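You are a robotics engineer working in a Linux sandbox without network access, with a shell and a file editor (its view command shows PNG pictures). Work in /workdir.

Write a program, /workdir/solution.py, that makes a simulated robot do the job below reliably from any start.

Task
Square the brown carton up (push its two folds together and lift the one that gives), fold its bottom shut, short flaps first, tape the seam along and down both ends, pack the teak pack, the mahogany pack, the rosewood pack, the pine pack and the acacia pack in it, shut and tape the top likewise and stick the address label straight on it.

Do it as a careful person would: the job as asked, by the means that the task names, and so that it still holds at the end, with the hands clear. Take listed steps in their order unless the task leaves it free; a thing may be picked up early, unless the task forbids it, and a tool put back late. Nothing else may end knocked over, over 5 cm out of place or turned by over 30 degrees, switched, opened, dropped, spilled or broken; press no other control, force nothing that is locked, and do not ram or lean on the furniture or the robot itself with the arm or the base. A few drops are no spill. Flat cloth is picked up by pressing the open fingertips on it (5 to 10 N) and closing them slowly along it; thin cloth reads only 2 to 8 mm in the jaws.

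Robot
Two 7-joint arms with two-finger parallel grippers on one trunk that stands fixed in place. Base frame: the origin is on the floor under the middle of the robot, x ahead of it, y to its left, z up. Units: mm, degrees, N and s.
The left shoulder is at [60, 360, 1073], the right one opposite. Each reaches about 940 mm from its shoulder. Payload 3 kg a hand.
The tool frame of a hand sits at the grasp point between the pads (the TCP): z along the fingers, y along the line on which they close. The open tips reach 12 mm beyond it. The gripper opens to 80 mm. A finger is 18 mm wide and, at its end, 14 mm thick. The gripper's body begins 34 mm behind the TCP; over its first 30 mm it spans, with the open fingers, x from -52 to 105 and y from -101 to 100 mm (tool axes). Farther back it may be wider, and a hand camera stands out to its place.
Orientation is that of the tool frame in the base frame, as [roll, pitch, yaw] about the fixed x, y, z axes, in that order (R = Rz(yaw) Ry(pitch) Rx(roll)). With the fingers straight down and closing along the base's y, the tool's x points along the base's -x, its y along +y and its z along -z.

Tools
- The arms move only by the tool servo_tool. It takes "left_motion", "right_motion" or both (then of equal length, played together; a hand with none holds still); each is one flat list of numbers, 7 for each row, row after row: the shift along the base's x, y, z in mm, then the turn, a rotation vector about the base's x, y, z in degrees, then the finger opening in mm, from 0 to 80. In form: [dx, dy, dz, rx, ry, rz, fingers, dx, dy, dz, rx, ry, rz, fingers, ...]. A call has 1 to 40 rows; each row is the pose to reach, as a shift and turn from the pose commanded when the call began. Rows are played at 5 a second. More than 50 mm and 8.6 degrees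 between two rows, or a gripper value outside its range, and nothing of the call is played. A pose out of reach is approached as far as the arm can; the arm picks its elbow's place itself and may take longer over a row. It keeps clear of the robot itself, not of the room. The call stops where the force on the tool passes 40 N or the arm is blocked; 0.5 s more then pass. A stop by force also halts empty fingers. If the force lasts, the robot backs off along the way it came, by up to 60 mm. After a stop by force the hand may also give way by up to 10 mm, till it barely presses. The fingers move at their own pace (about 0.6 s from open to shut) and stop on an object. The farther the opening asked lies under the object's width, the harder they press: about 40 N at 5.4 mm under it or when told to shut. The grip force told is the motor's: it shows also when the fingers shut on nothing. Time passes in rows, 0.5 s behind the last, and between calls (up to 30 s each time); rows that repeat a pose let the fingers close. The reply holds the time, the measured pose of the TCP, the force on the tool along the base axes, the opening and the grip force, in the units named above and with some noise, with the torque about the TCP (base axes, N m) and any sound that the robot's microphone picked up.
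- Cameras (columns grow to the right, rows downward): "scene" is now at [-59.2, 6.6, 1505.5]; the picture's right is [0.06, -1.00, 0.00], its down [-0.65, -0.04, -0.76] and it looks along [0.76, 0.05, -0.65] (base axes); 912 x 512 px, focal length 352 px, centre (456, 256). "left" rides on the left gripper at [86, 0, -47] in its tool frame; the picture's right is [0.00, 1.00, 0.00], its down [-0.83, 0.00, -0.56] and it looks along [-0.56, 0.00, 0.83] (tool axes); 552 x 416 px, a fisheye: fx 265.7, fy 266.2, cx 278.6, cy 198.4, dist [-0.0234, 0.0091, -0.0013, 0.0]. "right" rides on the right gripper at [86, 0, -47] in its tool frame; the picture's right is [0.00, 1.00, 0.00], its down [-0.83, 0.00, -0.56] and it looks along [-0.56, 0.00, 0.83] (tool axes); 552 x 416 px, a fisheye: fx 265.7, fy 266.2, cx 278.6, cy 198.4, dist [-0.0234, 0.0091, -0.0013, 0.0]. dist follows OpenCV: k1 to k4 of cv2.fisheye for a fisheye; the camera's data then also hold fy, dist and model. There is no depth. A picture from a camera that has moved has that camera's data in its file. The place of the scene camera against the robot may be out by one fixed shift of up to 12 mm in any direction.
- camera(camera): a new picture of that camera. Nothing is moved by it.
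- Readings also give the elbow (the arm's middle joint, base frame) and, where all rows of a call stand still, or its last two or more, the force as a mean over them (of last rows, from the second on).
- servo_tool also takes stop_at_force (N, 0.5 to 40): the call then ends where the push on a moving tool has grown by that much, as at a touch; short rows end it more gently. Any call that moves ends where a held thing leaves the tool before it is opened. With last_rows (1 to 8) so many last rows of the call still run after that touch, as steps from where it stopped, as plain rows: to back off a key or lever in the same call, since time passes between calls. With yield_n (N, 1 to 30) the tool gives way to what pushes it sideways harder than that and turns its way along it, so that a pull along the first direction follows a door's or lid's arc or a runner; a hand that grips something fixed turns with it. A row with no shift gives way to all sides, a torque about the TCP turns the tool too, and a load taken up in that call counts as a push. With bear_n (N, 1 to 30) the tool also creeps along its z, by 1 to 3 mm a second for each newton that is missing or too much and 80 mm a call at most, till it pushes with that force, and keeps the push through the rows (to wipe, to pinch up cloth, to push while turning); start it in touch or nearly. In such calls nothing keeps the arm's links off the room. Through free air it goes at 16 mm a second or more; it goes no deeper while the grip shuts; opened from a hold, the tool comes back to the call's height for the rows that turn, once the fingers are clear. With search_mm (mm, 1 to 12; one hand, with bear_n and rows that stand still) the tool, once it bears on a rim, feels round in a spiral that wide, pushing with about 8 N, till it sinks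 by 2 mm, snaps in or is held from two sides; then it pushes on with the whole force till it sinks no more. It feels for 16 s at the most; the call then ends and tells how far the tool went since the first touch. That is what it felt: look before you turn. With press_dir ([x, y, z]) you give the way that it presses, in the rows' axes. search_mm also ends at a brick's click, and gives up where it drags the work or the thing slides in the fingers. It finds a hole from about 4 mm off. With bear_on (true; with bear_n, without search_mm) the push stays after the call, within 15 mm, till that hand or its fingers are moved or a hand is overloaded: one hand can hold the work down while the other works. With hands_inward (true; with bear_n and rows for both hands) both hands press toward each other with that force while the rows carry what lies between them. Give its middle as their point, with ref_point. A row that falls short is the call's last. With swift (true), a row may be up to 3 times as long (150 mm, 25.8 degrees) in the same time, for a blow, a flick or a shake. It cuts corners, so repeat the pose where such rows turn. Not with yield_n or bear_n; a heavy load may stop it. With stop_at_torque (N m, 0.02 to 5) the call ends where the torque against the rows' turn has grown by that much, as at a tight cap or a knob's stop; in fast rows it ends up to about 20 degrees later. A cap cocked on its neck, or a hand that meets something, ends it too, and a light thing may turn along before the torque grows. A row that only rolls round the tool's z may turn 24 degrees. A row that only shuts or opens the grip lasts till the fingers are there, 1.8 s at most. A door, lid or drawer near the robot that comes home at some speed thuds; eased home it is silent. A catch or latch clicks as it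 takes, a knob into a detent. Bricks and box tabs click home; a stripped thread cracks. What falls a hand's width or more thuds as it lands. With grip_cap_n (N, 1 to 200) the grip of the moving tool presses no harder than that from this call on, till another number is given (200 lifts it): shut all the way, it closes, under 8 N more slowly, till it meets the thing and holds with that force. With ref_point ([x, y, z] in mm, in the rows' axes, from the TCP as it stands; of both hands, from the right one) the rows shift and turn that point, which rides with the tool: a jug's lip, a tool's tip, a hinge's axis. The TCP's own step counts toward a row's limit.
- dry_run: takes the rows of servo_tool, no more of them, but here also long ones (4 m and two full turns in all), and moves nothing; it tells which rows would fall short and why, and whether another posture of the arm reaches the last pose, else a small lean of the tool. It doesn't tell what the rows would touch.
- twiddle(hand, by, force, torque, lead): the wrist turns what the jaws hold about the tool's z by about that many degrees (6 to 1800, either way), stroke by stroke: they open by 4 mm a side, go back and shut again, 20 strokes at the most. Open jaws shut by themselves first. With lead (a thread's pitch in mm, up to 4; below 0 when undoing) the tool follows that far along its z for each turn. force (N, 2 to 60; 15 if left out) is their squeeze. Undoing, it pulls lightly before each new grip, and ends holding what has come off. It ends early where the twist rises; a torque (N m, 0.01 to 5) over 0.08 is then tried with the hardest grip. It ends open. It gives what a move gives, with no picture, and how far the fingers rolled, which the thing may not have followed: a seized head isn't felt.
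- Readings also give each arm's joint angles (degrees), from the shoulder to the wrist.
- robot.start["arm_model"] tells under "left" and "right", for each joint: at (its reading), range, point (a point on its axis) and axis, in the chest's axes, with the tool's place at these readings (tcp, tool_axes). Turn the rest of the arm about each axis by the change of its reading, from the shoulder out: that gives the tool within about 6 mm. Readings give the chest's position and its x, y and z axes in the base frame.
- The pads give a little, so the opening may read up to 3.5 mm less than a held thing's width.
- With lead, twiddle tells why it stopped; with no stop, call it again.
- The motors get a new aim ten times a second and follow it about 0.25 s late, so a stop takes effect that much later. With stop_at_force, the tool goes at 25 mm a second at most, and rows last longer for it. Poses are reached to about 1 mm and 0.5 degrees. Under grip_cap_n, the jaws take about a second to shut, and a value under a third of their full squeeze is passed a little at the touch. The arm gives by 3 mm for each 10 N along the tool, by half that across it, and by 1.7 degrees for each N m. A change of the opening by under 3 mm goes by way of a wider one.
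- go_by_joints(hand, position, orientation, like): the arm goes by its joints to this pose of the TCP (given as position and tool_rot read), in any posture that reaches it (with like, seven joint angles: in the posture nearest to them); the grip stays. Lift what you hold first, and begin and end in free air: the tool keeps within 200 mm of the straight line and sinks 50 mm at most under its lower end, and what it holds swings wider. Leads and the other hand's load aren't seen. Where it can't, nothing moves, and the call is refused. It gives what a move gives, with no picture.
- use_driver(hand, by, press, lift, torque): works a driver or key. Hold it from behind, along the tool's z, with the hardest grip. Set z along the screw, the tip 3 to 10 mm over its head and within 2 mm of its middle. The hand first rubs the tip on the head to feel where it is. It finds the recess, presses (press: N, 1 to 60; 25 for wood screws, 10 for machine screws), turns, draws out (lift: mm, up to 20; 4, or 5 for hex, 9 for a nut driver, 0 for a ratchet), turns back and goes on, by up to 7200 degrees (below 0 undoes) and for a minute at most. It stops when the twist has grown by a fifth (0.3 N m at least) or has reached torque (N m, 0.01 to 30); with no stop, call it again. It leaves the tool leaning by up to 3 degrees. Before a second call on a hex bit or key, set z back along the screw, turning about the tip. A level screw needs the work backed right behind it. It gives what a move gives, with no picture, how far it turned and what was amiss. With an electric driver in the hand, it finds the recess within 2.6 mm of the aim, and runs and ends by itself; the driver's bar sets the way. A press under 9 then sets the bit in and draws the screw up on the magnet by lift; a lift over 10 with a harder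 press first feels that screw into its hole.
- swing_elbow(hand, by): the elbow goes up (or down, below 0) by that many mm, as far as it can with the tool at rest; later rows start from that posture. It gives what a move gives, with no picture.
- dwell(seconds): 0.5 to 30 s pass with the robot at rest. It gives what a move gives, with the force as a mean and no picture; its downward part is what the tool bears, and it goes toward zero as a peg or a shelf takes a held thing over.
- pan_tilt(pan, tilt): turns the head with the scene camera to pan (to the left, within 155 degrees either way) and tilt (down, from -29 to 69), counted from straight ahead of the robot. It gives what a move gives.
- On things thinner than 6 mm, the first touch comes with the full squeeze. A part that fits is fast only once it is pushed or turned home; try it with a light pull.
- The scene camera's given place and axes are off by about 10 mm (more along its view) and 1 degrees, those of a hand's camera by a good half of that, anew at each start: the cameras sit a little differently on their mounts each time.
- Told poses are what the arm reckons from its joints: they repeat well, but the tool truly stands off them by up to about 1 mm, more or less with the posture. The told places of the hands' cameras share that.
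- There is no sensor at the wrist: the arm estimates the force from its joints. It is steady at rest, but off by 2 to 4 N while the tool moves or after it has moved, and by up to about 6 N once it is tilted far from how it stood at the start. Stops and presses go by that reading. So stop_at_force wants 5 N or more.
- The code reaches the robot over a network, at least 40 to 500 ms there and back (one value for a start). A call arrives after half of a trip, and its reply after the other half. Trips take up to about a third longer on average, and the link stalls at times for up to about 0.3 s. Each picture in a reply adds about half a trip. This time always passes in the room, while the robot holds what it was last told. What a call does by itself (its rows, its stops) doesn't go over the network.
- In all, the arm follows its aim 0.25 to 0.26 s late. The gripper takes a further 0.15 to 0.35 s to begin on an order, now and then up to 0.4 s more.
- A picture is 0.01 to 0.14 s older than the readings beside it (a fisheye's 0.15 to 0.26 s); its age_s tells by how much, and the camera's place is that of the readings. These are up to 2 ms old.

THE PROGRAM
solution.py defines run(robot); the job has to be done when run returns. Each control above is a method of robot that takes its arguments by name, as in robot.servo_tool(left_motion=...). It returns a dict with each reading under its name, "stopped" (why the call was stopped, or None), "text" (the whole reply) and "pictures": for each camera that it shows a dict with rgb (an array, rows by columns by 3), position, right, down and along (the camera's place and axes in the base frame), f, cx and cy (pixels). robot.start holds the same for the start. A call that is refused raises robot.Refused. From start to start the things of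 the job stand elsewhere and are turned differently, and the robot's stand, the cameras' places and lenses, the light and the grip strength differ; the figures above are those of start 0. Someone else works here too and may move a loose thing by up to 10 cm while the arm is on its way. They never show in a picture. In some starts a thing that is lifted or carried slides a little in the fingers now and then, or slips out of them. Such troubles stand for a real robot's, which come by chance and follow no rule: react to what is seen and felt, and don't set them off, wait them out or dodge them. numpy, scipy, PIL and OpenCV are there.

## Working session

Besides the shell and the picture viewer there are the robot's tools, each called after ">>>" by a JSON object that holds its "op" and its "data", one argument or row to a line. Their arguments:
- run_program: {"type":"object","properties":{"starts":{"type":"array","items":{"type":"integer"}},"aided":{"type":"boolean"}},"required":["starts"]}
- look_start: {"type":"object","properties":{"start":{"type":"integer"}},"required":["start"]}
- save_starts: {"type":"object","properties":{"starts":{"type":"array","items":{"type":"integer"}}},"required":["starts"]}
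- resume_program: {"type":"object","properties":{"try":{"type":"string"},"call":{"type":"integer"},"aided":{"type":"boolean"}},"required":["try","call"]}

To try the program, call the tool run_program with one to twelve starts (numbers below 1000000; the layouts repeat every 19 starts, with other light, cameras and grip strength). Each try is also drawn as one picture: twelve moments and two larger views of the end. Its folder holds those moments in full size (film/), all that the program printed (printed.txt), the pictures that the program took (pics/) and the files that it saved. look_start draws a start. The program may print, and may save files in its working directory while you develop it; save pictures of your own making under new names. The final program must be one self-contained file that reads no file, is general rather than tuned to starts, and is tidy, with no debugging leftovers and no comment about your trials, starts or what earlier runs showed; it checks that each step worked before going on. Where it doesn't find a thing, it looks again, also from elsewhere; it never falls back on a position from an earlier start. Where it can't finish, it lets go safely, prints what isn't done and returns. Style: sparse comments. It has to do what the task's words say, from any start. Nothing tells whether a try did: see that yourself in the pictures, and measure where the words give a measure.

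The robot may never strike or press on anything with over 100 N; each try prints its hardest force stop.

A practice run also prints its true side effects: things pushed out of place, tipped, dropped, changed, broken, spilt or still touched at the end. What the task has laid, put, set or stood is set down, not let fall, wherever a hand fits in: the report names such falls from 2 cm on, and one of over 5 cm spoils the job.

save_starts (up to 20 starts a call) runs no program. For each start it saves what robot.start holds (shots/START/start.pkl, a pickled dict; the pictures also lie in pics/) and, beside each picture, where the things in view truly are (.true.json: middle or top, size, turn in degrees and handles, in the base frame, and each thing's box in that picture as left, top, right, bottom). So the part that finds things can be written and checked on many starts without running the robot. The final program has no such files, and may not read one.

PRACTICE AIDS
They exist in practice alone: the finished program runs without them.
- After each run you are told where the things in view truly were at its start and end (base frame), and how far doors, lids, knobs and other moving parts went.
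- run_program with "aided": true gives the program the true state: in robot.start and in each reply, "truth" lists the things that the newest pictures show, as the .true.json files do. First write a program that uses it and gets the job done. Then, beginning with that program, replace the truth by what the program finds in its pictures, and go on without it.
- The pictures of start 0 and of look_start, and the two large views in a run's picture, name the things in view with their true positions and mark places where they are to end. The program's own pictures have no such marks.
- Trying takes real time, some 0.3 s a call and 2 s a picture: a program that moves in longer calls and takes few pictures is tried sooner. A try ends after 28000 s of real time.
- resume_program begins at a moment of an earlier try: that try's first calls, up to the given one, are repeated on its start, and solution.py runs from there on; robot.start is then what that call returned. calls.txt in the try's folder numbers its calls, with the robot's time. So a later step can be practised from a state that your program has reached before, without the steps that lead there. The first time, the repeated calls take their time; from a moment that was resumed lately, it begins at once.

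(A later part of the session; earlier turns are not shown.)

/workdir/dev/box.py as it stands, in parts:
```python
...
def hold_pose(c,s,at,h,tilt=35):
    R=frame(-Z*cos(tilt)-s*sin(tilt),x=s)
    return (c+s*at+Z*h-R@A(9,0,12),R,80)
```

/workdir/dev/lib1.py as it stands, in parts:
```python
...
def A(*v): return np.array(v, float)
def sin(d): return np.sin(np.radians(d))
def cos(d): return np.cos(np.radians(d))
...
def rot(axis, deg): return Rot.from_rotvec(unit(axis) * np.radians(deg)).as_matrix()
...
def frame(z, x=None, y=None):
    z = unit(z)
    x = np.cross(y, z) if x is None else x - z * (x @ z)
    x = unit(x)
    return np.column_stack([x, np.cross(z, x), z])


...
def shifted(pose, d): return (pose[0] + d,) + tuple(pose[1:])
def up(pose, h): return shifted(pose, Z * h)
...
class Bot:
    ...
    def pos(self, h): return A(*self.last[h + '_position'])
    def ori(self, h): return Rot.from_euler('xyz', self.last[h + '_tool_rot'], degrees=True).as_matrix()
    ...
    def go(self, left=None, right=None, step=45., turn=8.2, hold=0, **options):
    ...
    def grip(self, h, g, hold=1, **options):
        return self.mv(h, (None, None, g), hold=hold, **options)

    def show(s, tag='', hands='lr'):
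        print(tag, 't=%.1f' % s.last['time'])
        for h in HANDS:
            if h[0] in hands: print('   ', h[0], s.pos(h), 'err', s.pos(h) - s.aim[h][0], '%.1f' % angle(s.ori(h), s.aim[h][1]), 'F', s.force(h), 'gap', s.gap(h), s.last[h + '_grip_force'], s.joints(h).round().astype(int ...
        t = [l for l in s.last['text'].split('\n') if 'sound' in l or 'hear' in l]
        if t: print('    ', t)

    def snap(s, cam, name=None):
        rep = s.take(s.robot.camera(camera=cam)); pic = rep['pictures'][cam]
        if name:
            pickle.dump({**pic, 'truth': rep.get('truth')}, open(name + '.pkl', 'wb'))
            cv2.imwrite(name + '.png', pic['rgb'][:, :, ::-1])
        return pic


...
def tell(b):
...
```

```bash
cd /workdir/dev; cat lib1.py; cat box.py; echo ------; cat e13.py; echo -----; cat e14.py; echo ----; cat e12.py
```

```text
import pickle
import cv2
import numpy as np
from scipy.spatial.transform import Rotation as Rot
np.set_printoptions(precision=1, suppress=True, linewidth=200)
X, Y, Z = np.eye(3)
FLAT = X + Y
HANDS = ('left', 'right')
lerp = np.interp
norm = np.linalg.norm


def A(*v): return np.array(v, float)
def sin(d): return np.sin(np.radians(d))
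def cos(d): return np.cos(np.radians(d))
def unit(v): return np.asarray(v, float) / norm(v)
def rot(axis, deg): return Rot.from_rotvec(unit(axis) * np.radians(deg)).as_matrix()
def angle(Ra, Rb): return np.degrees(Rot.from_matrix(Rb @ Ra.T).magnitude())
def heading(yaw): return A(cos(yaw), sin(yaw), 0)
def bearing(v): return np.degrees(np.arctan2(v[1], v[0]))
def wrap(a, period=360): return (a + period / 2) % period - period / 2


def frame(z, x=None, y=None):
    z = unit(z)
    x = np.cross(y, z) if x is None else x - z * (x @ z)
    x = unit(x)
    return np.column_stack([x, np.cross(z, x), z])


DOWN = frame(-Z, x=-X)


def shifted(pose, d): return (pose[0] + d,) + tuple(pose[1:])
def up(pose, h): return shifted(pose, Z * h)
def turned(pose, c, Q, d=0): return (c + d + Q @ (pose[0] - c), Q @ pose[1], pose[2])


def swing_twist(R):
    k = np.cross(-Z, R[:, 2])
    swing = k / (norm(k) + 1e-12) * np.arccos(np.clip(-R[2, 2], -1, 1))
    T = DOWN.T @ Rot.from_rotvec(-swing).as_matrix() @ R
    return swing, np.degrees(np.arctan2(T[1, 0], T[0, 0]))


class Bot:
    def __init__(self, robot):
        self.robot = robot
        self.last = dict(robot.start)
        self.aim, self.shoulder = {}, {}
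        axes = np.array(self.last['chest axes'], float)
        for h in HANDS:
            self.shoulder[h] = self.last['chest position'] + A(*self.last['arm_model'][h]['point'][0]) @ axes
            self.aim[h] = (self.pos(h), self.ori(h), 0. if self.last[h + '_grip_force'] > 8 else min(80., max(0., self.gap(h))))

    def pos(self, h): return A(*self.last[h + '_position'])
    def ori(self, h): return Rot.from_euler('xyz', self.last[h + '_tool_rot'], degrees=True).as_matrix()
    def force(self, h): return A(*self.last[h + '_contact_force'])
    def gap(self, h): return self.last[h + '_finger_gap']
    def joints(self, h): return A(*self.last[h + '_joint angles'])
    def sync(self, h): self.aim[h] = (self.pos(h), self.ori(h), self.aim[h][2])

    def take(self, reply):
        self.last.update(reply)
        return reply

    def posture(self, h, p, R):
        """With the elbow up: shoulder-to-wrist distance, wrist bend, last joint's angle."""
        z, S = R[:, 2], self.shoulder[h]
        fore = unit(p - S - 100 * Z)
        for _ in range(3):
            side = unit(fore - z * (fore @ z))
            to = p - 207 * z - 88 * side - S
            d = unit(to)
            a = np.degrees(np.arccos(np.clip((norm(to) ** 2 + 393 ** 2 - 327 ** 2) / (786 * norm(to)), -1, 1))) - 12
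            fore = d * cos(a) - unit(Z - d * d[2]) * sin(a)
        roll = np.degrees(np.arctan2(side @ R[:, 1], -side @ R[:, 0])) * (1 if h == 'right' else -1)
        return norm(to), np.degrees(np.arccos(fore @ z)), wrap(roll + 45) - 45

    def between(self, h, a, b):
        """Poses from a to b as a function of 0..1, the wrist rolling the way its range allows; and the turn's size."""
        size = angle(a[1], b[1])
        if size < 40:
            v = Rot.from_matrix(b[1] @ a[1].T).as_rotvec()
            return lambda t: (a[0] + (b[0] - a[0]) * t, Rot.from_rotvec(v * t).as_matrix() @ a[1], b[2]), size
        (sa, ta), (sb, tb) = swing_twist(a[1]), swing_twist(b[1])
        roll = (self.posture(h, *b[:2])[2] - self.posture(h, *a[:2])[2]) * (1 if h == 'right' else -1)
        dt = roll + wrap(tb - ta - roll)

        def at(t):
            R = Rot.from_rotvec(sa + (sb - sa) * t).as_matrix() @ DOWN @ rot(Z, ta + dt * t)
            return a[0] + (b[0] - a[0]) * t, R, b[2]
        return at, 12 * max(angle(at(i / 12)[1], at((i + 1) / 12)[1]) for i in range(12))

    def go(self, left=None, right=None, step=45., turn=8.2, hold=0, **options):
        ways = {h: w if isinstance(w, list) else [w] for h, w in zip(HANDS, (left, right)) if w is not None}
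        now = {h: self.aim[h] for h in ways}
        rows = {h: [] for h in ways}
        for k in range(max(map(len, ways.values()))):
            legs, n = {}, 1
            for h, w in ways.items():
                to = tuple(c if v is None else v for v, c in zip(tuple(w[min(k, len(w) - 1)]) + (None, None), now[h]))
                legs[h], size = self.between(h, now[h], to)
                n = max(n, int(np.ceil(max(norm(to[0] - now[h][0]) / step, size / turn) - 1e-6)))
                now[h] = to
            for h in ways:
                rows[h] += [legs[h]((i + 1) / n) for i in range(n)]
        return self.play({h: r + r[-1:] * hold for h, r in rows.items()}, **options)

    def play(self, rows, **options):
        for i in range(0, len(next(iter(rows.values()))), 40):
            motion = {}
            for h, r in rows.items():
                p0, R0, _ = self.aim[h]
                motion[h + '_motion'] = [float(v) for p, R, g in r[i:i + 40] for v in
                                         (*(p - p0), *Rot.from_matrix(R @ R0.T).as_rotvec(degrees=True), g)]
            reply = self.take(self.robot.servo_tool(**motion, **options))
            self.aim.update({h: r[i:i + 40][-1] for h, r in rows.items()})
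            why = reply['stopped'] or ('short' if 'as far as the arm can' in reply['text'] else None)
            if why:
                print('  STOP', why, [l[:260] for l in reply['text'].split('\n') if 'as far as the arm can' in l])
                for h in rows:
                    self.sync(h)
                return why

    def mv(self, h, *way, **options):
        return self.go(**{h: list(way)}, **options)

    def grip(self, h, g, hold=1, **options):
        return self.mv(h, (None, None, g), hold=hold, **options)

    def show(s, tag='', hands='lr'):
        print(tag, 't=%.1f' % s.last['time'])
        for h in HANDS:
            if h[0] in hands: print('   ', h[0], s.pos(h), 'err', s.pos(h) - s.aim[h][0], '%.1f' % angle(s.ori(h), s.aim[h][1]), 'F', s.force(h), 'gap', s.gap(h), s.last[h + '_grip_force'], s.joints(h).round().astype(int), A(*s.posture(h, s.pos(h), s.ori(h))).round())
        t = [l for l in s.last['text'].split('\n') if 'sound' in l or 'hear' in l]
        if t: print('    ', t)

    def snap(s, cam, name=None):
        rep = s.take(s.robot.camera(camera=cam)); pic = rep['pictures'][cam]
        if name:
            pickle.dump({**pic, 'truth': rep.get('truth')}, open(name + '.pkl', 'wb'))
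            cv2.imwrite(name + '.png', pic['rgb'][:, :, ::-1])
        return pic


def view(eye, at, below=Z, g=80):
    along = unit(at - eye); right = unit(np.cross(below, along)); down = np.cross(along, right)
    R = np.column_stack([right, down, along]) @ np.array([[0, 1, 0], [-.8269, 0, -.5623], [-.5623, 0, .8269]])
    return eye - R @ A(86, 0, -47), R, g


def tell(b):
    out = []
    for t in b.last.get('truth') or []:
        n = t['name'].replace('brown carton', 'C')
        if 'now' in t:
            if 'flap' in n and abs(t['now']) < .5 or n in ('C back wall', 'C right wall'): continue
            out.append('%s %.0f' % (n[2:].replace(' flap', '').replace('bottom', 'B').replace('top', 'T'), t['now']))
        elif n == 'C': out.append('C %s yaw %s tilt %s' % (t['centre'], t['yaw'], t['tilt']))
        elif n == 'C inside': out.append('in %s %s' % (t['top'], t['yaw']))
    print('    T:', '; '.join(sorted(out)))
def true(b, n): return next((t for t in b.last['truth'] if t['name'] == n), None)
def full(b):
    for t in b.last['truth']:
        if 'carton' in t['name']: print('     ',t['name'][13:],*[v for k,v in t.items() if k in('centre','pivot','axis','now','yaw','tilt','top')])
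def wall_grip(c,n,tilt,g,upv=Z):
    R=frame(-n*cos(tilt)-upv*sin(tilt),x=upv)
    return (c-R@A(9,0,12),R,g)
def flap_pose(c,n,half,a,h,off=26):
    x=np.cross(n,Z); x=x*np.sign(-x[0])
    return (c+n*(half-a+54)-x*off+Z*(h+12),frame(-Z,x=x),80)
def arc(th):
    if th<=90:
        d=lerp(th,[0,90],[56,45]); return d*sin(th)-1.75*cos(th), d*cos(th)+1.75*sin(th)
    return 45, 1.75/sin(th)-31*np.tan(np.radians(th-90))
def boxpose(b):
    t=true(b,'brown carton inside'); return A(*t['top']),t['yaw']
def long_pose(c,n,th,d=58,pre=0,tilt=30,g=60):
    R=frame(-Z*cos(tilt)-n*sin(tilt),x=n)
    along=Z*cos(th)-n*sin(th); m=n*cos(th)+Z*sin(th)
    return (c+n*87+along*d+m*(1.75+9*abs(R[:,0]@m)-pre)-R[:,2]*12,R,g)
def hold_pose(c,s,at,h,tilt=35):
    R=frame(-Z*cos(tilt)-s*sin(tilt),x=s)
    return (c+s*at+Z*h-R@A(9,0,12),R,80)
------
def run(robot):
    b=Bot(robot)
    c=A(679,-97,926.5); e=rot(Z,5)@Y; f=rot(Z,5)@X
    b.go(left=[up(b.aim['left'],70),(A(560,250,1080),DOWN)],right=[up(b.aim['right'],70),(A(600,-330,1080),DOWN)])
    P=(c-f*87+Z*68,frame(-Z,x=e),40)
    b.go(left=[up(P,60),P]); b.grip('left',0); b.show('pinch','l')
    P=(P[0]+Z,P[1],0); tgt=A(665,-90,926.5)
    b.go(left=[turned(P,c,rot(Z,-95*t),(tgt-c)*t) for t in np.linspace(0,1,20)],hold=1); b.show('yawed','l'); b.snap('scene','a'); tell(b)
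    b.grip('left',40); b.mv('left',up(b.aim['left'],50)); b.snap('scene','b'); tell(b)
    c,yaw=boxpose(b); c[2]=926.5; n=heading(yaw-90); n*=np.sign(n[1]); print(c,n)
    def both(P,**k): return b.go(left=[long_pose(c,n,*p) for p in P],right=[long_pose(c,-n,*p) for p in P],**k)
    both([(0,130,-50),(0,58,-25),(0,58,-5)]); b.show('ready')
    for a,z in ((0,15),(20,25),(30,30),(35,60),(65,90)):
        why=both([(t,58,1) for t in range(a,z+1,5)],hold=1); b.show(z); b.snap('scene','l%d'%z); tell(b)
        if why: return
    both([(90,58,6)],hold=2); b.show('press'); b.snap('scene'); tell(b)
    both([(t,58,-3) for t in range(85,29,-8)]+[(30,130,-40)]); b.snap('scene','r'); tell(b)
-----
def run(robot):
    b=Bot(robot)
    c=A(679,-98,923); e=rot(Z,5)@Y
    P=[(42,20),(45,0),(45,-25),(42,-36),(37,-36),(37,-36),(37,-36),(37,-36),(45,-20),(45,0),(42,35)]
    b.go(left=[flap_pose(c,e,121.5,*p) for p in P],right=[flap_pose(c,-e,121.5,*p) for p in P],step=10); b.snap('scene'); print([t['now'] for t in b.last['truth'] if 'bottom' in t['name']])
    c=A(679,-97,926.5); e=rot(Z,5)@Y; f=rot(Z,5)@X
    b.go(left=[up(b.aim['left'],70),(A(560,250,1080),DOWN)],right=[up(b.aim['right'],70),(A(600,-330,1080),DOWN)])
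    P=(c-f*87+Z*68,frame(-Z,x=e),40)
    b.go(left=[up(P,60),P]); b.grip('left',0); b.show('pinch','l')
    P=(P[0]+Z,P[1],0); tgt=A(665,-90,926.5)
    b.go(left=[turned(P,c,rot(Z,-95*t),(tgt-c)*t) for t in np.linspace(0,1,20)],hold=1); b.show('yawed','l'); b.snap('scene','a'); tell(b)
    b.grip('left',40); b.mv('left',up(b.aim['left'],50)); b.snap('scene','b'); tell(b)
    c,yaw=boxpose(b); c[2]=926.5; n=heading(yaw-90); n*=np.sign(n[1]); print(c,n)
    def both(P,**k): return b.go(left=[long_pose(c,n,*p) for p in P],right=[long_pose(c,-n,*p) for p in P],**k)
    both([(0,130,-50),(0,58,-25),(0,58,-5)]); b.show('ready')
    for a,z in ((0,15),(20,25),(30,30),(35,60),(65,90)):
        why=both([(t,58,1) for t in range(a,z+1,5)],hold=1); b.show(z); b.snap('scene','l%d'%z); tell(b)
        if why: return
    both([(90,58,6)],hold=2); b.show('press'); b.snap('scene'); tell(b)
    both([(t,58,-3) for t in range(85,29,-8)]+[(30,130,-40)]); b.snap('scene','r'); tell(b)
----
def run(robot):
    b=Bot(robot)
    c=A(679,-98,923); e=rot(Z,5)@Y
    def both(P,**k): b.go(left=[flap_pose(c,e,121.5,*p) for p in P],right=[flap_pose(c,-e,121.5,*p) for p in P],**k)
    dn=[(42,20),(45,0),(45,-29)]; rel=[(45,0),(42,35)]
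    for s in (30,30):
        both(dn,step=15,hold=1); b.robot.dwell(seconds=s); b.snap('scene'); tell(b)
        both(rel,step=15,hold=1); b.snap('scene'); tell(b)
```

View /workdir/start0/pics/000_scene.png

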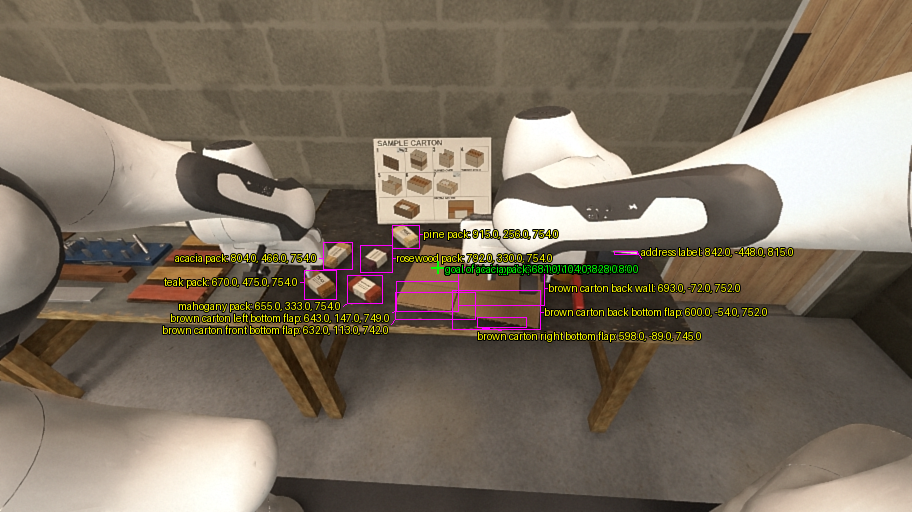

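```bash
cd /workdir; ls runs/025_start10 runs/020_start10 runs/024_start10; cat runs/020_start10/calls.txt | tail -25; cat dev/pp.sh; cat dev/tools.py; cat dev/gun.py; cat dev/sq.py; cat dev/e10.py dev/e7.py dev/e8.py
```

```text
runs/020_start10:
calls.txt
film
film.png
pics
printed.txt
r25.pkl
r25.png
r30.pkl
r30.png
r36.pkl
r36.png
r42.pkl
r42.png
solution.py

runs/024_start10:
a.pkl
a.png
b.pkl
b.png
calls.txt
film
film.png
l15.pkl
l15.png
l25.pkl
l25.png
l30.pkl
l30.png
l60.pkl
l60.png
pics
printed.txt
solution.py

runs/025_start10:
a.pkl
a.png
b.pkl
b.png
calls.txt
film
film.png
l15.pkl
l15.png
l25.pkl
l25.png
l30.pkl
l30.png
pics
printed.txt
solution.py
53 91.7 s camera
54 95.0 s servo_tool
55 95.1 s camera
56 98.1 s servo_tool
57 98.3 s camera
58 101.1 s servo_tool
59 102.6 s servo_tool
60 102.8 s camera
61 105.2 s servo_tool
62 105.3 s camera
63 107.4 s servo_tool
64 109.0 s servo_tool
65 109.2 s camera
66 111.6 s servo_tool
67 111.8 s camera
68 113.8 s servo_tool
69 115.7 s servo_tool
70 115.9 s camera
71 118.2 s servo_tool
72 118.4 s camera
73 120.4 s servo_tool
74 122.5 s servo_tool
75 122.7 s camera
76 125.3 s servo_tool
77 125.5 s camera
#!/bin/bash
# usage: pp.sh cols scale rot names...   (names may carry @crop)
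cd /workdir; d=$(ls -d runs/*|tail -1); c=$1; s=$2; r=$3; shift 3; f=""
for n in "$@"; do if [[ $n == *@* ]]; then f="$f $d/${n%@*}.png@${n#*@}"; else f="$f $d/$n.png"; fi; done
python3 dev/mont.py pics/m.png $c $s $r $f
import sys; sys.path.insert(0,'/workdir/dev')
from lib0 import *
def load(f):
    if f.endswith('.pkl'): d=pickle.load(open(f,'rb'))
    else:
        d=json.load(open(f[:-4]+'.json')); d['rgb']=cv2.imread(f)[:,:,::-1].copy()
    c=Cam(d); c.truth=d.get('truth'); return c
def grid(cam,o,u,v,ur,vr,res=.5,step=20,gamma=1):
    im=cam.flat(o,u,v,ur,vr,res).copy()
    im=(255*(im/255.)**gamma).astype(np.uint8)
    ov=im.copy()
    for a in range(int(np.ceil(ur[0]/step))*step,int(ur[1]),step):
        x=int(round((a-ur[0])/res)); cv2.line(ov,(x,0),(x,im.shape[0]),(0,255,255),1)
    for b in range(int(np.ceil(vr[0]/step))*step,int(vr[1]),step):
        y=int(round((b-vr[0])/res)); cv2.line(ov,(0,y),(im.shape[1],y),(0,255,255),1)
    im=cv2.addWeighted(im,.75,ov,.25,0)
    for a in range(int(np.ceil(ur[0]/step))*step,int(ur[1]),step):
        x=int(round((a-ur[0])/res)); cv2.putText(im,str(a),(x-10,10),0,.33,(255,255,0),1)
    for b in range(int(np.ceil(vr[0]/step))*step,int(vr[1]),step):
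        y=int(round((b-vr[0])/res)); cv2.putText(im,str(b),(0,y+3),0,.33,(255,255,0),1)
    return im
def save(ims,cols=None,f='/workdir/pics/m.png'):
    if not isinstance(ims,list): ims=[ims]
    cols=cols or len(ims); h=max(i.shape[0] for i in ims); w=max(i.shape[1] for i in ims)
    W=np.zeros((h*((len(ims)+cols-1)//cols),w*cols,3),np.uint8)
    for k,i in enumerate(ims): W[(k//cols)*h:(k//cols)*h+i.shape[0],(k%cols)*w:(k%cols)*w+i.shape[1]]=i
    cv2.imwrite(f,W[:,:,::-1])
exec(open('/workdir/dev/kin.py').read())
def start(n): return pickle.load(open('/workdir/shots/%d/start.pkl'%n,'rb'))
def truth(n):
    out={}
    for c in ('left','right','scene'):
        for t in json.load(open('/workdir/shots/%d/pics/000_%s.true.json'%(n,c)))['things']: out[t['name']]=t
    return out
sin=lambda d: np.sin(np.radians(d)); cos=lambda d: np.cos(np.radians(d))
sin=lambda d: np.sin(np.radians(d)); cos=lambda d: np.cos(np.radians(d))
lerp=np.interp
def up(p,d): return (p[0]+Z*d,)+tuple(p[1:])
def true(b,n): return next(t for t in b.last['truth'] if t['name']==n)
GU=-38
def gunpose(roller,s,psi):
    u=-Z*cos(psi)+s*sin(psi); w=s*cos(psi)+Z*sin(psi)
    return roller-u*(141-GU)-w*36,frame(np.cross(u,w),x=-u),0
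def ft(b,tag,h='right'):
    print(tag,'t=%.1f'%b.last['time'],b.pos(h),'err',b.pos(h)-b.p[h],'%.1f'%angle(b.ori(h),b.R[h]),'F',b.force(h),'T',[round(x,2) for x in b.last[h+'_torque']],'gap',b.gap(h),b.last[h+'_grip_force'],b.joints(h).round().astype(int))
    t=[l for l in b.last['text'].split('\n') if 'sound' in l or 'hear' in l]
    if t: print('   ',t)
def ing(b):
    for t in b.last.get('truth') or []:
        if 'gun' in t['name']:
            print('   gun in tool', (A(*t['centre'])-b.pos('right'))@b.ori('right'), 'handle',(A(*t['handles'][0])-b.pos('right'))@b.ori('right'), t['yaw'],t['tilt'])
        elif 'tape' in t['name'] or 'strip' in t['name']: print('   ',t)
sin=lambda d: np.sin(np.radians(d)); cos=lambda d: np.cos(np.radians(d))
lerp=np.interp
def up(p,d): return (p[0]+Z*d,)+tuple(p[1:])
class Tube:
    def __init__(s,o,yaw):
        s.o=o; s.f=rot(Z,yaw)@X; s.e=rot(Z,yaw)@Y
    def side(s,sg,a,z,t,g,df=0):
        R=frame(-Z*cos(t)-sg*s.e*sin(t),x=sg*s.e)
        return (s.o+s.e*a+s.f*df+Z*z-R@A(-9,0,12),R,g)
    def cradle(s,c,z,ph,th,pre,dn):
        e=s.e*cos(ph)+Z*sin(ph); n=Z*cos(ph)-s.e*sin(ph)
        R=frame(-n*cos(12)+e*sin(12),x=-s.f)
        de=-3.5*sin(th)+(9-3.5*cos(th))*.21 if th<78 else 9*cos(th)/sin(th)-3.5/sin(th)
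        return (s.o+s.e*c+Z*z+e*(de+pre)-n*(9+dn)-R@A(0,-30,12),R,60)
def pass1(b,T,top=60):
    def st(t,pre):
        s=170*(cos(2)-cos(t))*.7
        tl=lerp(t,[40,60],[5,18])
        return T.side(1,120+3.5*sin(t)-s-pre,1+18*sin(tl),tl,60), T.side(-1,-120-170*cos(t)-s+pre-1.5,170*sin(t)-1,-12,30,-8)
    l,r=st(2,-6)
    b.go(left=[up(l,150),up(l,20)],right=[up(r,150),up(r,20)])
    b.go(left=l,right=r,step=8)
    pre=lambda t: lerp(t,[4,10,22],[16,9,3])
    l,r=st(2,16); b.go(left=l,right=r,step=4,hold=2); b.show('squeeze')
    S=[st(t,pre(t)) for t in (3,4,5,6,7,8,10,12,14)]
    b.go(left=[s[0] for s in S],right=[s[1] for s in S],hold=1); b.show(14); b.snap('left'); tell(b.last)
    S=[st(t,pre(t)) for t in np.arange(17,top+.1,3)]
    b.go(left=[s[0] for s in S],right=[s[1] for s in S],hold=1); b.show(top); b.snap('left'); tell(b.last)
    S=[st(t,lerp(t,[10,30],[-6,0])) for t in np.arange(top-4,9,-4)]
    b.go(left=[s[0] for s in S]+[S[-1][0]],right=[s[1] for s in S]+[(S[-1][1][0]-T.e*4+Z*60,)]); b.snap('left'); tell(b.last)
def pass2(b,T,g0,top):
    def st(g,pre=None,dn=None):
        if pre is None: pre=lerp(g,[12,25,80,92],[7,3,2.5,1])
        if dn is None: dn=lerp(g,[75,88,110,130],[1,7,5,3])
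        bb=-120-170*(cos(g0)-cos(min(g,75)))
        ph=lerp(g,[25,75,88,100],[0,12,12,0]); th=g+ph
        pl=lerp(g,[25,75,88],[0,12,12])
        t=max(5+pl,min(g,88)-40)
        l=T.side(1,bb+240*cos(pl)+3.5*sin(th)-pre+4*sin(t)*-1,2.6+240*sin(pl),t,60)
        return l,T.cradle(bb-170*cos(g),3.5+170*sin(g),ph,th,pre,dn)
    l,r=st(g0,-6,-3)
    b.go(left=[up(l,20),l],right=[up(r,70),up(r,20),r],step=25)
    for G in (np.arange(g0,50,3),np.arange(52,77,3),np.arange(79,89,3)):
        S=[st(g) for g in G]
        rep=b.go(left=[s[0] for s in S],right=[s[1] for s in S],hold=1); b.show(G[-1]); b.snap('scene','p%d'%G[-1]); tell(b.last)
        if rep['stopped']: return
    l=S[-1][0]
    b.go(left=[(l[0]-Z*15,),(l[0]-Z*20+T.e*8,),(l[0]-Z*15+T.e*25,),(l[0]+Z*30+T.e*50,),(l[0]+Z*100+T.e*150,)],right=[st(90)[1],st(93)[1],st(96)[1],st(100)[1],st(100)[1]],step=12); b.show('over'); b.snap('scene','q'); tell(b.last)
    return st
def over(b,st,a,top):
    b.go(right=[st(g)[1] for g in np.arange(a,top+.1,2.5)],hold=2); b.show(top,'r'); b.snap('right'); tell(b.last)
    b.go(right=[st(g,-2,-2)[1] for g in np.arange(top,69,-5)]+[up(st(70,-8,-2)[1],50)]); b.snap('right'); tell(b.last)
def run(robot):
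    b=Bot(robot)
    o=A(671,-74,740); f=rot(Z,5)@X; e=rot(Z,5)@Y
    c=o+Z*88.5-e*15
    G=lambda sg,pre: wall_grip(c+Z*52-e*9+e*sg*(123.5-pre),e*sg,25,20,-f)
    b.go(right=[up(b.aim['right'],60)],left=up(b.aim['left'],60))
    b.go(left=[up(G(1,-45),60),G(1,-15)],right=[up(G(-1,-45),120),G(-1,-15)]); b.show('near')
    l,r=G(1,7),G(-1,7)
    b.go(left=l,right=r,step=6,hold=2); b.show('squeeze'); b.snap('scene','a'); tell(b)
    tgt=A(680,-90,740+137)
    W=[(rot(e,a),(tgt-c)*A(1,1,0)*a/90+Z*z) for a,z in ((0,30),(15,75),(30,100),(60,100),(75,90),(90,65))]
    b.go(left=[turned(l,c,*w) for w in W],right=[turned(r,c,*w) for w in W],hold=1); b.show('rolled'); b.snap('scene','b'); tell(b)
    w=(rot(e,90),tgt-c)
    b.go(left=turned(l,c,*w),right=turned(r,c,*w),step=5,hold=1); b.show('down')
    b.go(left=turned(G(1,-25),c,*w),right=turned(G(-1,-25),c,*w),step=8); b.snap('scene','c'); full(b)
def run(robot):
    b=Bot(robot)
    T=Tube(A(661,46,740),5); bb=-120-170*(cos(13)-cos(75))
    def st(g,pre=1,dn=3):
        R=frame(-Z*cos(12)+T.e*sin(12),x=-T.f)
        de=9*cos(g)/sin(g)-3.5/sin(g) if g<=120 else -9.2
        return (T.o+T.e*(bb-170*cos(g)+de+pre)+Z*(3.5+170*sin(g)-9-dn)-R@A(0,-30,12),R,60)
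    for top in (145,155,165):
        b.go(right=[st(g) for g in np.arange(120,top+.1,2.5)],hold=2); b.show(top,'r'); b.snap('scene','o%d'%top); tell(b.last)
        b.go(right=[st(g,-2,-2) for g in np.arange(top,119,-5)]+[st(g,-3,-8) for g in np.arange(115,69,-5)]); b.snap('scene','r%d'%top); tell(b.last)
        b.r.dwell(seconds=3); b.snap('scene'); tell(b.last)
        if top<165: b.go(right=[st(g) for g in np.arange(72,119,3)])
def run(robot):
    b=Bot(robot)
    c=A(807,-302,769); u=rot(Z,20)@X; w=np.cross(u,Z)
    P=c+u*GU+w*13; R=frame(-Z,x=-u)
    lp,lR=b.look('left',A(660,130,860),A(660,-80,800),up=-Z)
    b.go(right=[(P+Z*80,R,60),(P,R,60)]); ft(b,'at')
    b.mv('right',g=0,hold=3); ft(b,'grip'); b.snap('right','g0'); ing(b)
    b.mv('right',P+Z*40,step=8,hold=3); ft(b,'lift'); b.snap('right','g1'); ing(b)
    b.mv('right',P+Z*200+A(-150,100,0),hold=3); ft(b,'up'); b.snap('scene'); ing(b)
    s=-X
    b.go(right=gunpose(A(740,-80,900),s,-60),left=(lp+Z*60,lR,0),hold=3); ft(b,'-60'); b.snap('left','g2'); ing(b)
    b.go(right=gunpose(A(740,-80,800),s,-10),left=(lp,lR,0),hold=3); ft(b,'-10'); b.snap('left','g3'); ing(b); b.snap('scene','g4'); b.snap('right','g5')
```

```bash
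cd /workdir/dev; cat lib1.py box.py e13.py > ../solution.py
```

```text
(no output)
```

>>> {"op": "resume_program", "data": {
  "try": "020_start10",
  "call": 72,
  "aided": true
}}

```text
start 10: the program ran to its end; ended at 152 s after 23 calls; force stops 0; side effects: none; picture: runs/026_start10/film.png
truly, at the start (base frame, mm): brown carton middle [659.0, 54.0, 742.0], turned -85.0 degrees; teak pack middle [621.0, 258.0, 754.0], turned 57.0 degrees; brown carton inside top [615.0, 50.0, 828.0], turned -85.0 degrees; mahogany pack middle [859.0, 233.0, 754.0], turned 117.0 degrees; rosewood pack middle [889.0, 369.0, 754.0], turned 131.0 degrees; pine pack middle [882.0, -46.0, 754.0], turned 58.0 degrees; acacia pack middle [605.0, 427.0, 754.0], turned 75.0 degrees; address label middle [688.0, -508.0, 815.0], turned -82.0 degrees; brown carton back bottom flap middle [580.0, -123.0, 752.0], turned to 0.0 degrees (shut 90.0, open 0.0); brown carton right bottom flap middle [587.0, -158.0, 745.0], turned to -0.0 degrees (shut 90.0, open 0.0); brown carton back wall middle [673.0, -115.0, 752.0], turned to 178.0 degrees (shut 90.0, open 0.0); brown carton back top flap middle [767.0, -108.0, 752.0], turned to 0.0 degrees (shut 90.0, open 0.0); brown carton front bottom flap middle [566.0, 46.0, 742.0], turned to 0.0 degrees (shut 90.0, open 0.0); brown carton left bottom flap middle [567.0, 82.0, 749.0], turned to 0.0 degrees (shut 90.0, open 0.0); brown carton left wall middle [656.0, 89.0, 749.0], turned to 2.0 degrees (shut 90.0, open 0.0); red tape gun middle [807.0, -302.0, 769.0], turned 20.0 degrees
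truly, at the end (base frame, mm): brown carton middle [666.0, -3.0, 876.0], turned -180.0 degrees; teak pack middle [621.0, 258.0, 754.0], turned 57.0 degrees; brown carton inside top [666.0, -90.0, 921.0], turned -180.0 degrees; mahogany pack middle [859.0, 233.0, 754.0], turned 117.0 degrees; rosewood pack middle [889.0, 369.0, 754.0], turned 131.0 degrees; acacia pack middle [605.0, 427.0, 754.0], turned 75.0 degrees; address label middle [688.0, -508.0, 815.0], turned -82.0 degrees; brown carton front bottom flap middle [666.0, -35.0, 956.0], turned to 48.6 degrees (shut 90.0, open 0.0); brown carton back bottom flap middle [660.0, -144.0, 956.0], turned to 48.7 degrees (shut 90.0, open 0.0); brown carton left bottom flap middle [741.0, -88.0, 924.0], turned to 88.8 degrees (shut 90.0, open 0.0); brown carton right bottom flap middle [584.0, -91.0, 924.0], turned to 89.3 degrees (shut 90.0, open 0.0); brown carton back wall middle [660.0, -177.0, 876.0], turned to 92.2 degrees (shut 90.0, open 0.0); brown carton left wall middle [785.0, -90.0, 876.0], turned to 87.8 degrees (shut 90.0, open 0.0); brown carton right wall middle [541.0, -90.0, 876.0], turned to 87.8 degrees (shut 90.0, open 0.0); brown carton front top flap middle [666.0, -4.0, 783.0], turned to 0.9 degrees (shut 90.0, open 0.0); brown carton back top flap middle [660.0, -176.0, 783.0], turned to 0.7 degrees (shut 90.0, open 0.0)
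truly, parts that move: brown carton back bottom flap turns from 90 (shut) to 0 (open) degrees: 0 at the start, 0 to 90.3 on the way, 48.7 at the end; brown carton right bottom flap turns from 90 (shut) to 0 (open) degrees: -0 at the start, -0 to 156.4 on the way, 89.3 at the end; brown carton back wall turns from 90 (shut) to 0 (open) degrees: 178 at the start, 90.3 to 178 on the way, 92.2 at the end; brown carton back top flap turns from 90 (shut) to 0 (open) degrees: 0 at the start, 0 to 0.7 on the way, 0.7 at the end; brown carton front bottom flap turns from 90 (shut) to 0 (open) degrees: 0 at the start, 0 to 90.3 on the way, 48.6 at the end; brown carton left bottom flap turns from 90 (shut) to 0 (open) degrees: 0 at the start, 0 to 155.1 on the way, 88.8 at the end; brown carton left wall turns from 90 (shut) to 0 (open) degrees: 2 at the start, 2 to 89.7 on the way, 87.8 at the end; brown carton right wall turns from 90 (shut) to 0 (open) degrees: 89.7 at the start, 87.7 to 89.7 on the way, 87.8 at the end
2.0, 876.0] yaw -180.0 tilt 90; back B 14; back T 1; front B 14; front T 1; in [666.0, -89.0, 921.0] -180.0; left B 88; left wall 88; right B 89
25 t=140.9
    l [667.1 -12.2 992. ] err [1.1 3.  0. ] 0.3 F [1.5 6.3 2.7] gap 60.3 0.0 [-13  37  48  99   1  41 -65] [585.  68. -73.]
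    r [ 666.6 -166.3  992. ] err [ 0.6 -3.5  0. ] 0.3 F [-1.6 -6.7  3.1] gap 59.8 0.1 [   7   18    5  110   36   52 -101] [535.  72. -89.]
    T: C [666.0, -3.0, 876.0] yaw 180.0 tilt 90; back B 23; back T 1; front B 23; front T 1; in [666.0, -89.0, 921.0] 180.0; left B 88; left wall 88; right B 89
30 t=142.3
    l [666.8 -17.8 989.5] err [ 0.8  2.7 -0.2] 0.3 F [-1.   6.7  1.1] gap 60.3 0.1 [-12  37  47  98   0  41 -65] [587.  67. -73.]
    r [ 666.2 -160.8  989.7] err [ 0.2 -3.3 -0. ] 0.4 F [-1.  -8.5  1.7] gap 59.8 0.0 [   7   18    5  110   36   52 -101] [535.  72. -88.]
    T: C [666.0, -3.0, 876.0] yaw 180.0 tilt 90; back B 29; back T 1; front B 29; front T 1; in [666.0, -89.0, 921.0] 180.0; left B 88; left wall 88; right B 89
60 t=144.7
    l [667.3 -43.8 968. ] err [1.3 2.1 1.5] 0.2 F [1.7 5.  4.6] gap 60.3 0.2 [ -8  41  45  96  -2  39 -63] [596.  65. -72.]
    r [ 666.5 -134.8  968.2] err [ 0.5 -2.7  1.7] 0.4 F [-0.4 -6.3  5.3] gap 59.8 0.1 [   9   21    7  109   37   48 -100] [537.  68. -88.]
    T: C [667.0, -3.0, 876.0] yaw 180.0 tilt 90; back B 60; back T 1; front B 59; front T 1; in [666.0, -90.0, 921.0] 180.0; left B 89; left wall 88; right B 89
90 t=147.1
    l [667.1 -52.5 945.3] err [1.1 1.5 3.2] 0.2 F [0.9 2.5 6.7] gap 60.3 0.0 [ -6  43  44  95  -3  37 -62] [598.  63. -72.]
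    r [ 666.3 -126.2  944.9] err [ 0.3 -2.2  2.8] 0.4 F [-0.3 -4.8  6.6] gap 60.1 0.1 [   9   23    7  109   38   45 -101] [536.  66. -88.]
    T: C [667.0, -3.0, 876.0] yaw 180.0 tilt 90; back B 89; back T 1; front B 89; front T 1; in [666.0, -90.0, 921.0] 180.0; left B 90; left wall 88; right B 90
press t=148.7
    l [667.  -52.9 943.5] err [1.  1.1 6.4] 0.2 F [-1.3  4.  13.2] gap 60.3 0.1 [ -6  44  44  95  -3  37 -62] [597.  63. -72.]
    r [ 666.7 -125.8  943.8] err [ 0.7 -1.8  6.7] 0.3 F [-5.2 -5.9 15.6] gap 60.1 0.1 [   9   24    7  109   38   45 -101] [536.  66. -88.]
    T: C [667.0, -3.0, 876.0] yaw 180.0 tilt 90; back B 90; back T 1; front B 90; front T 1; in [667.0, -90.0, 921.0] 180.0; left B 90; left wall 88; right B 90
    T: C [666.0, -3.0, 876.0] yaw -180.0 tilt 90; back B 49; back T 1; front B 49; front T 1; in [666.0, -90.0, 921.0] -180.0; left B 89; left wall 88; right B 89
```

```bash
cd /workdir/dev
tail -3 ../runs/026_start10/calls.txt
cat >> box.py <<'EOF'
def gunpose(roller,s,psi):
    u=-Z*cos(psi)+s*sin(psi); w=s*cos(psi)+Z*sin(psi)
    return roller-u*179-w*33,frame(np.cross(u,w),x=-u),0
def ing(b):
    for t in b.last.get('truth') or []:
        if 'gun' in t['name']:
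            print('   gun in tool', (A(*t['centre'])-b.pos('right'))@b.ori('right'), t['yaw'],t['tilt'])
        elif 'tape' in t['name'] or 'strip' in t['name']: print('   ',t)
def txt(b): print('   TEXT', [l for l in b.last['text'].split('\n') if ':' not in l[:28] or 'sound' in l][:6])
EOF
cat > e15.py <<'EOF'
def run(robot):
    b=Bot(robot)
    c=A(666,-90,928.3); s=-X
    g=A(807,-302,769); u=rot(Z,20)@X; w=np.cross(u,Z)
    P=(g-u*38+w*17,frame(-Z,x=-u),60)
    b.go(left=[up(b.aim['left'],40),up(hold_pose(c,s,95,0),150)],right=[shifted(b.aim['right'],A(0,-150,40)),up(P,200)])
    b.go(left=[hold_pose(c,s,95,60)],right=[up(P,80),P]); b.grip('right',0,hold=3); b.show('grip')
    b.go(left=[hold_pose(c,s,95,-6)],right=up(P,30)[:2],step=8,hold=1); b.show('hold'); b.snap('scene','a'); tell(b); ing(b)
    far=c+X*(123.3+13)
    b.go(right=[up(P,230)[:2],gunpose(far+X*40+Z*60,s,10),gunpose(far+X*15-Z*60,s,10)],hold=1); b.show('near'); b.snap('scene','b'); ing(b)
    b.go(right=[gunpose(far-X*3-Z*60,s,10)],step=4,hold=2); b.show('touch'); txt(b); b.snap('right','c'); ing(b)
    b.go(right=[gunpose(far-X*3-Z*5,s,10)],step=8,hold=1); b.show('up'); txt(b); b.snap('right','d'); ing(b)
    E=c+X*123.3
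    b.go(right=[gunpose(E+(X*cos(a)+Z*sin(a))*10,s,10-a/4) for a in (0,20,45,70,90)]+[gunpose(E+Z*10-X*70,s,-20)],step=8,hold=1); b.show('top'); txt(b); b.snap('right','e'); b.snap('left','f'); b.snap('scene','g'); ing(b); tell(b)
EOF
cat lib1.py box.py e15.py > ../solution.py
```

```text
93 148.9 s camera
94 151.4 s servo_tool
95 151.6 s camera
```

>>> {"op": "resume_program", "data": {
  "try": "026_start10",
  "call": 95,
  "aided": true
}}

```text
start 10: the program ran to its end; ended at 184 s after 15 calls; force stops 0; side effects: sample carton back bottom is still touched; sample carton front bottom is still touched; sample gun is still touched; picture: runs/027_start10/film.png
truly, at the start (base frame, mm): brown carton middle [659.0, 54.0, 742.0], turned -85.0 degrees; teak pack middle [621.0, 258.0, 754.0], turned 57.0 degrees; brown carton inside top [615.0, 50.0, 828.0], turned -85.0 degrees; mahogany pack middle [859.0, 233.0, 754.0], turned 117.0 degrees; rosewood pack middle [889.0, 369.0, 754.0], turned 131.0 degrees; pine pack middle [882.0, -46.0, 754.0], turned 58.0 degrees; acacia pack middle [605.0, 427.0, 754.0], turned 75.0 degrees; address label middle [688.0, -508.0, 815.0], turned -82.0 degrees; brown carton back bottom flap middle [580.0, -123.0, 752.0], turned to 0.0 degrees (shut 90.0, open 0.0); brown carton right bottom flap middle [587.0, -158.0, 745.0], turned to -0.0 degrees (shut 90.0, open 0.0); brown carton back wall middle [673.0, -115.0, 752.0], turned to 178.0 degrees (shut 90.0, open 0.0); brown carton back top flap middle [767.0, -108.0, 752.0], turned to 0.0 degrees (shut 90.0, open 0.0); brown carton front bottom flap middle [566.0, 46.0, 742.0], turned to 0.0 degrees (shut 90.0, open 0.0); brown carton left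 bottom flap middle [567.0, 82.0, 749.0], turned to 0.0 degrees (shut 90.0, open 0.0); brown carton left wall middle [656.0, 89.0, 749.0], turned to 2.0 degrees (shut 90.0, open 0.0); red tape gun middle [807.0, -302.0, 769.0], turned 20.0 degrees
truly, at the end (base frame, mm): brown carton middle [666.0, -3.0, 876.0], turned -180.0 degrees; teak pack middle [621.0, 258.0, 754.0], turned 57.0 degrees; rosewood pack middle [889.0, 369.0, 754.0], turned 131.0 degrees; acacia pack middle [605.0, 427.0, 754.0], turned 75.0 degrees; address label middle [688.0, -508.0, 815.0], turned -82.0 degrees; brown carton right bottom flap middle [584.0, -92.0, 923.0], turned to 90.0 degrees (shut 90.0, open 0.0); red tape gun middle [717.0, -89.0, 1091.0], turned 0.0 degrees; brown carton right wall middle [541.0, -90.0, 876.0], turned to 87.7 degrees (shut 90.0, open 0.0); brown carton back bottom flap middle [659.0, -134.0, 927.0], turned to 90.3 degrees (shut 90.0, open 0.0); brown carton front bottom flap middle [666.0, -47.0, 927.0], turned to 90.3 degrees (shut 90.0, open 0.0); brown carton back wall middle [660.0, -177.0, 876.0], turned to 92.3 degrees (shut 90.0, open 0.0); brown carton right top flap middle [541.0, -90.0, 786.0], turned to -0.0 degrees (shut 90.0, open 0.0); brown carton back top flap middle [660.0, -176.0, 783.0], turned to 1.0 degrees (shut 90.0, open 0.0); brown carton front top flap middle [666.0, -4.0, 783.0], turned to 0.6 degrees (shut 90.0, open 0.0)
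truly, parts that move: brown carton back bottom flap turns from 90 (shut) to 0 (open) degrees: 0 at the start, 0 to 90.3 on the way, 90.3 at the end; brown carton right bottom flap turns from 90 (shut) to 0 (open) degrees: -0 at the start, -0 to 90.1 on the way, 90 at the end; brown carton back wall turns from 90 (shut) to 0 (open) degrees: 178 at the start, 90.8 to 178 on the way, 92.3 at the end; brown carton back top flap turns from 90 (shut) to 0 (open) degrees: 0 at the start, 0 to 1.2 on the way, 1 at the end; brown carton front bottom flap turns from 90 (shut) to 0 (open) degrees: 0 at the start, 0 to 90.3 on the way, 90.3 at the end; brown carton left bottom flap turns from 90 (shut) to 0 (open) degrees: 0 at the start, 0 to 90.2 on the way, 90 at the end; brown carton left wall turns from 90 (shut) to 0 (open) degrees: 2 at the start, 2 to 89.2 on the way, 87.7 at the end; brown carton right wall turns from 90 (shut) to 0 (open) degrees: 89.2 at the start, 87.7 to 89.2 on the way, 87.7 at the end
grip t=159.5
    l [ 571.3  -89.9 1003.8] err [-0.2  0.1  0.5] 0.2 F [ 1.1  2.3 -0.2] gap 80.1 0.1 [ 27  19  18 111 -55  36  85] [522.  50.  62.]
    r [ 777.3 -331.2  768.5] err [ 0.2 -0.2 -0.5] 0.1 F [-3.4  1.2  2.8] gap 22.1 21.8 [ 12  55 -12  82  14  45 -25] [638.  68. -18.]
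hold t=162.2
    l [572.  -91.  943.9] err [ 0.5 -1.   6.6] 0.5 F [ 0.4  1.1 12.7] gap 78.3 0.0 [ 28  25  17 110 -64  33  93] [519.  44.  66.]
    r [ 776.9 -331.6  798.7] err [-0.2 -0.6 -0.3] 0.3 F [-1.1 -0.5 -3. ] gap 22.1 21.4 [ 13  51 -13  83  14  48 -25] [634.  71. -18.]
    T: C [666.0, -4.0, 876.0] yaw -180.0 tilt 90; back B 90; front B 90; in [666.0, -91.0, 921.0] -180.0; left B 90; right B 90
   gun in tool [-38.4  17.6  -0.5] 20.0 0
  STOP short ['right hand out of reach, approached as far as the arm can: row 17 (row 17: the arm is stretched; short by 10.0 mm and 4.0 degrees)']
near t=166.9
    l [572.  -91.  943.9] err [ 0.5 -1.   6.6] 0.4 F [ 0.3  1.8 12.7] gap 78.5 0.0 [ 28  25  17 110 -64  33  93] [519.  44.  66.]
    r [ 853.  -187.  1094.6] err [0. 0. 0.] 0.0 F [-2.5 -0.4 -0.6] gap 22.1 22.0 [-1 68  6 20 49 90 55] [718. 101.  68.]
   gun in tool [-38.7  17.   -0.2] -37.0 55
touch t=174.2
    l [572.  -91.  943.7] err [ 0.5 -1.   6.4] 0.4 F [-0.2 -0.4 13.1] gap 78.8 0.2 [ 28  25  17 110 -64  33  93] [519.  44.  66.]
    r [ 861.7  -89.6 1038.5] err [-1.2  0.4 -0.4] 0.4 F [-3.2 -1.4 -1. ] gap 22.1 21.7 [-1 79 26 25 66 80 88] [719.  85. 106.]
   TEXT ["right joints allow a turn about the tool's z of: [20.0, -310.0]"]
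   gun in tool [-38.2  17.   -0.4] 180.0 90
up t=176.8
    l [572.  -91.  943.7] err [ 0.5 -1.   6.4] 0.4 F [-0.5  0.4 12.4] gap 78.8 0.0 [ 28  25  17 110 -64  33  93] [519.  44.  66.]
    r [ 861.8  -89.  1093.7] err [-1.1  1.  -0.2] 0.3 F [-1.6  0.1  0.6] gap 22.1 22.2 [-1 74 26 26 66 80 92] [719.  85. 110.]
   TEXT ["right joints allow a turn about the tool's z of: [20.0, -300.0]"]
   gun in tool [-39.4  17.1  -1. ] 180.0 90
top t=183.0
    l [572.  -90.9 943.6] err [ 0.5 -0.9  6.3] 0.4 F [ 1.5  1.6 12.5] gap 79.0 0.0 [ 28  26  17 110 -64  33  93] [519.  45.  66.]
    r [ 687.8  -88.3 1121. ] err [-1.3  1.7  3.2] 0.6 F [-2.2 -1.2  8.3] gap 22.1 22.2 [-16  26  27 102  85  77  34] [554.  84.  54.]
     ['heard: rip, rip']
   TEXT ["right joints allow a turn about the tool's z of: [80.0, -240.0]"]
   gun in tool [-38.2  17.1  -0.8] 0.0 90
    T: C [666.0, -3.0, 876.0] yaw -180.0 tilt 90; back B 90; back T 1; front B 90; front T 1; right B 90
```

```bash
cd /workdir; python3 - <<'EOF'
import sys; sys.path.insert(0,'dev')
import cv2, numpy as np
d='runs/027_start10/'
ims=[cv2.imread(d+n+'.png') for n in 'cdef']
ims=[cv2.rotate(i,cv2.ROTATE_180) for i in ims]
g=cv2.imread(d+'g.png')[60:400,250:700]; g=cv2.resize(g,(552,416))
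b=cv2.imread(d+'b.png')[60:400,250:700]; b=cv2.resize(b,(552,416))
cv2.imwrite('pics/m.png',np.vstack([np.hstack(ims[:3]),np.hstack([ims[3],g,b])]))
EOF
```

```text
(no output)
```

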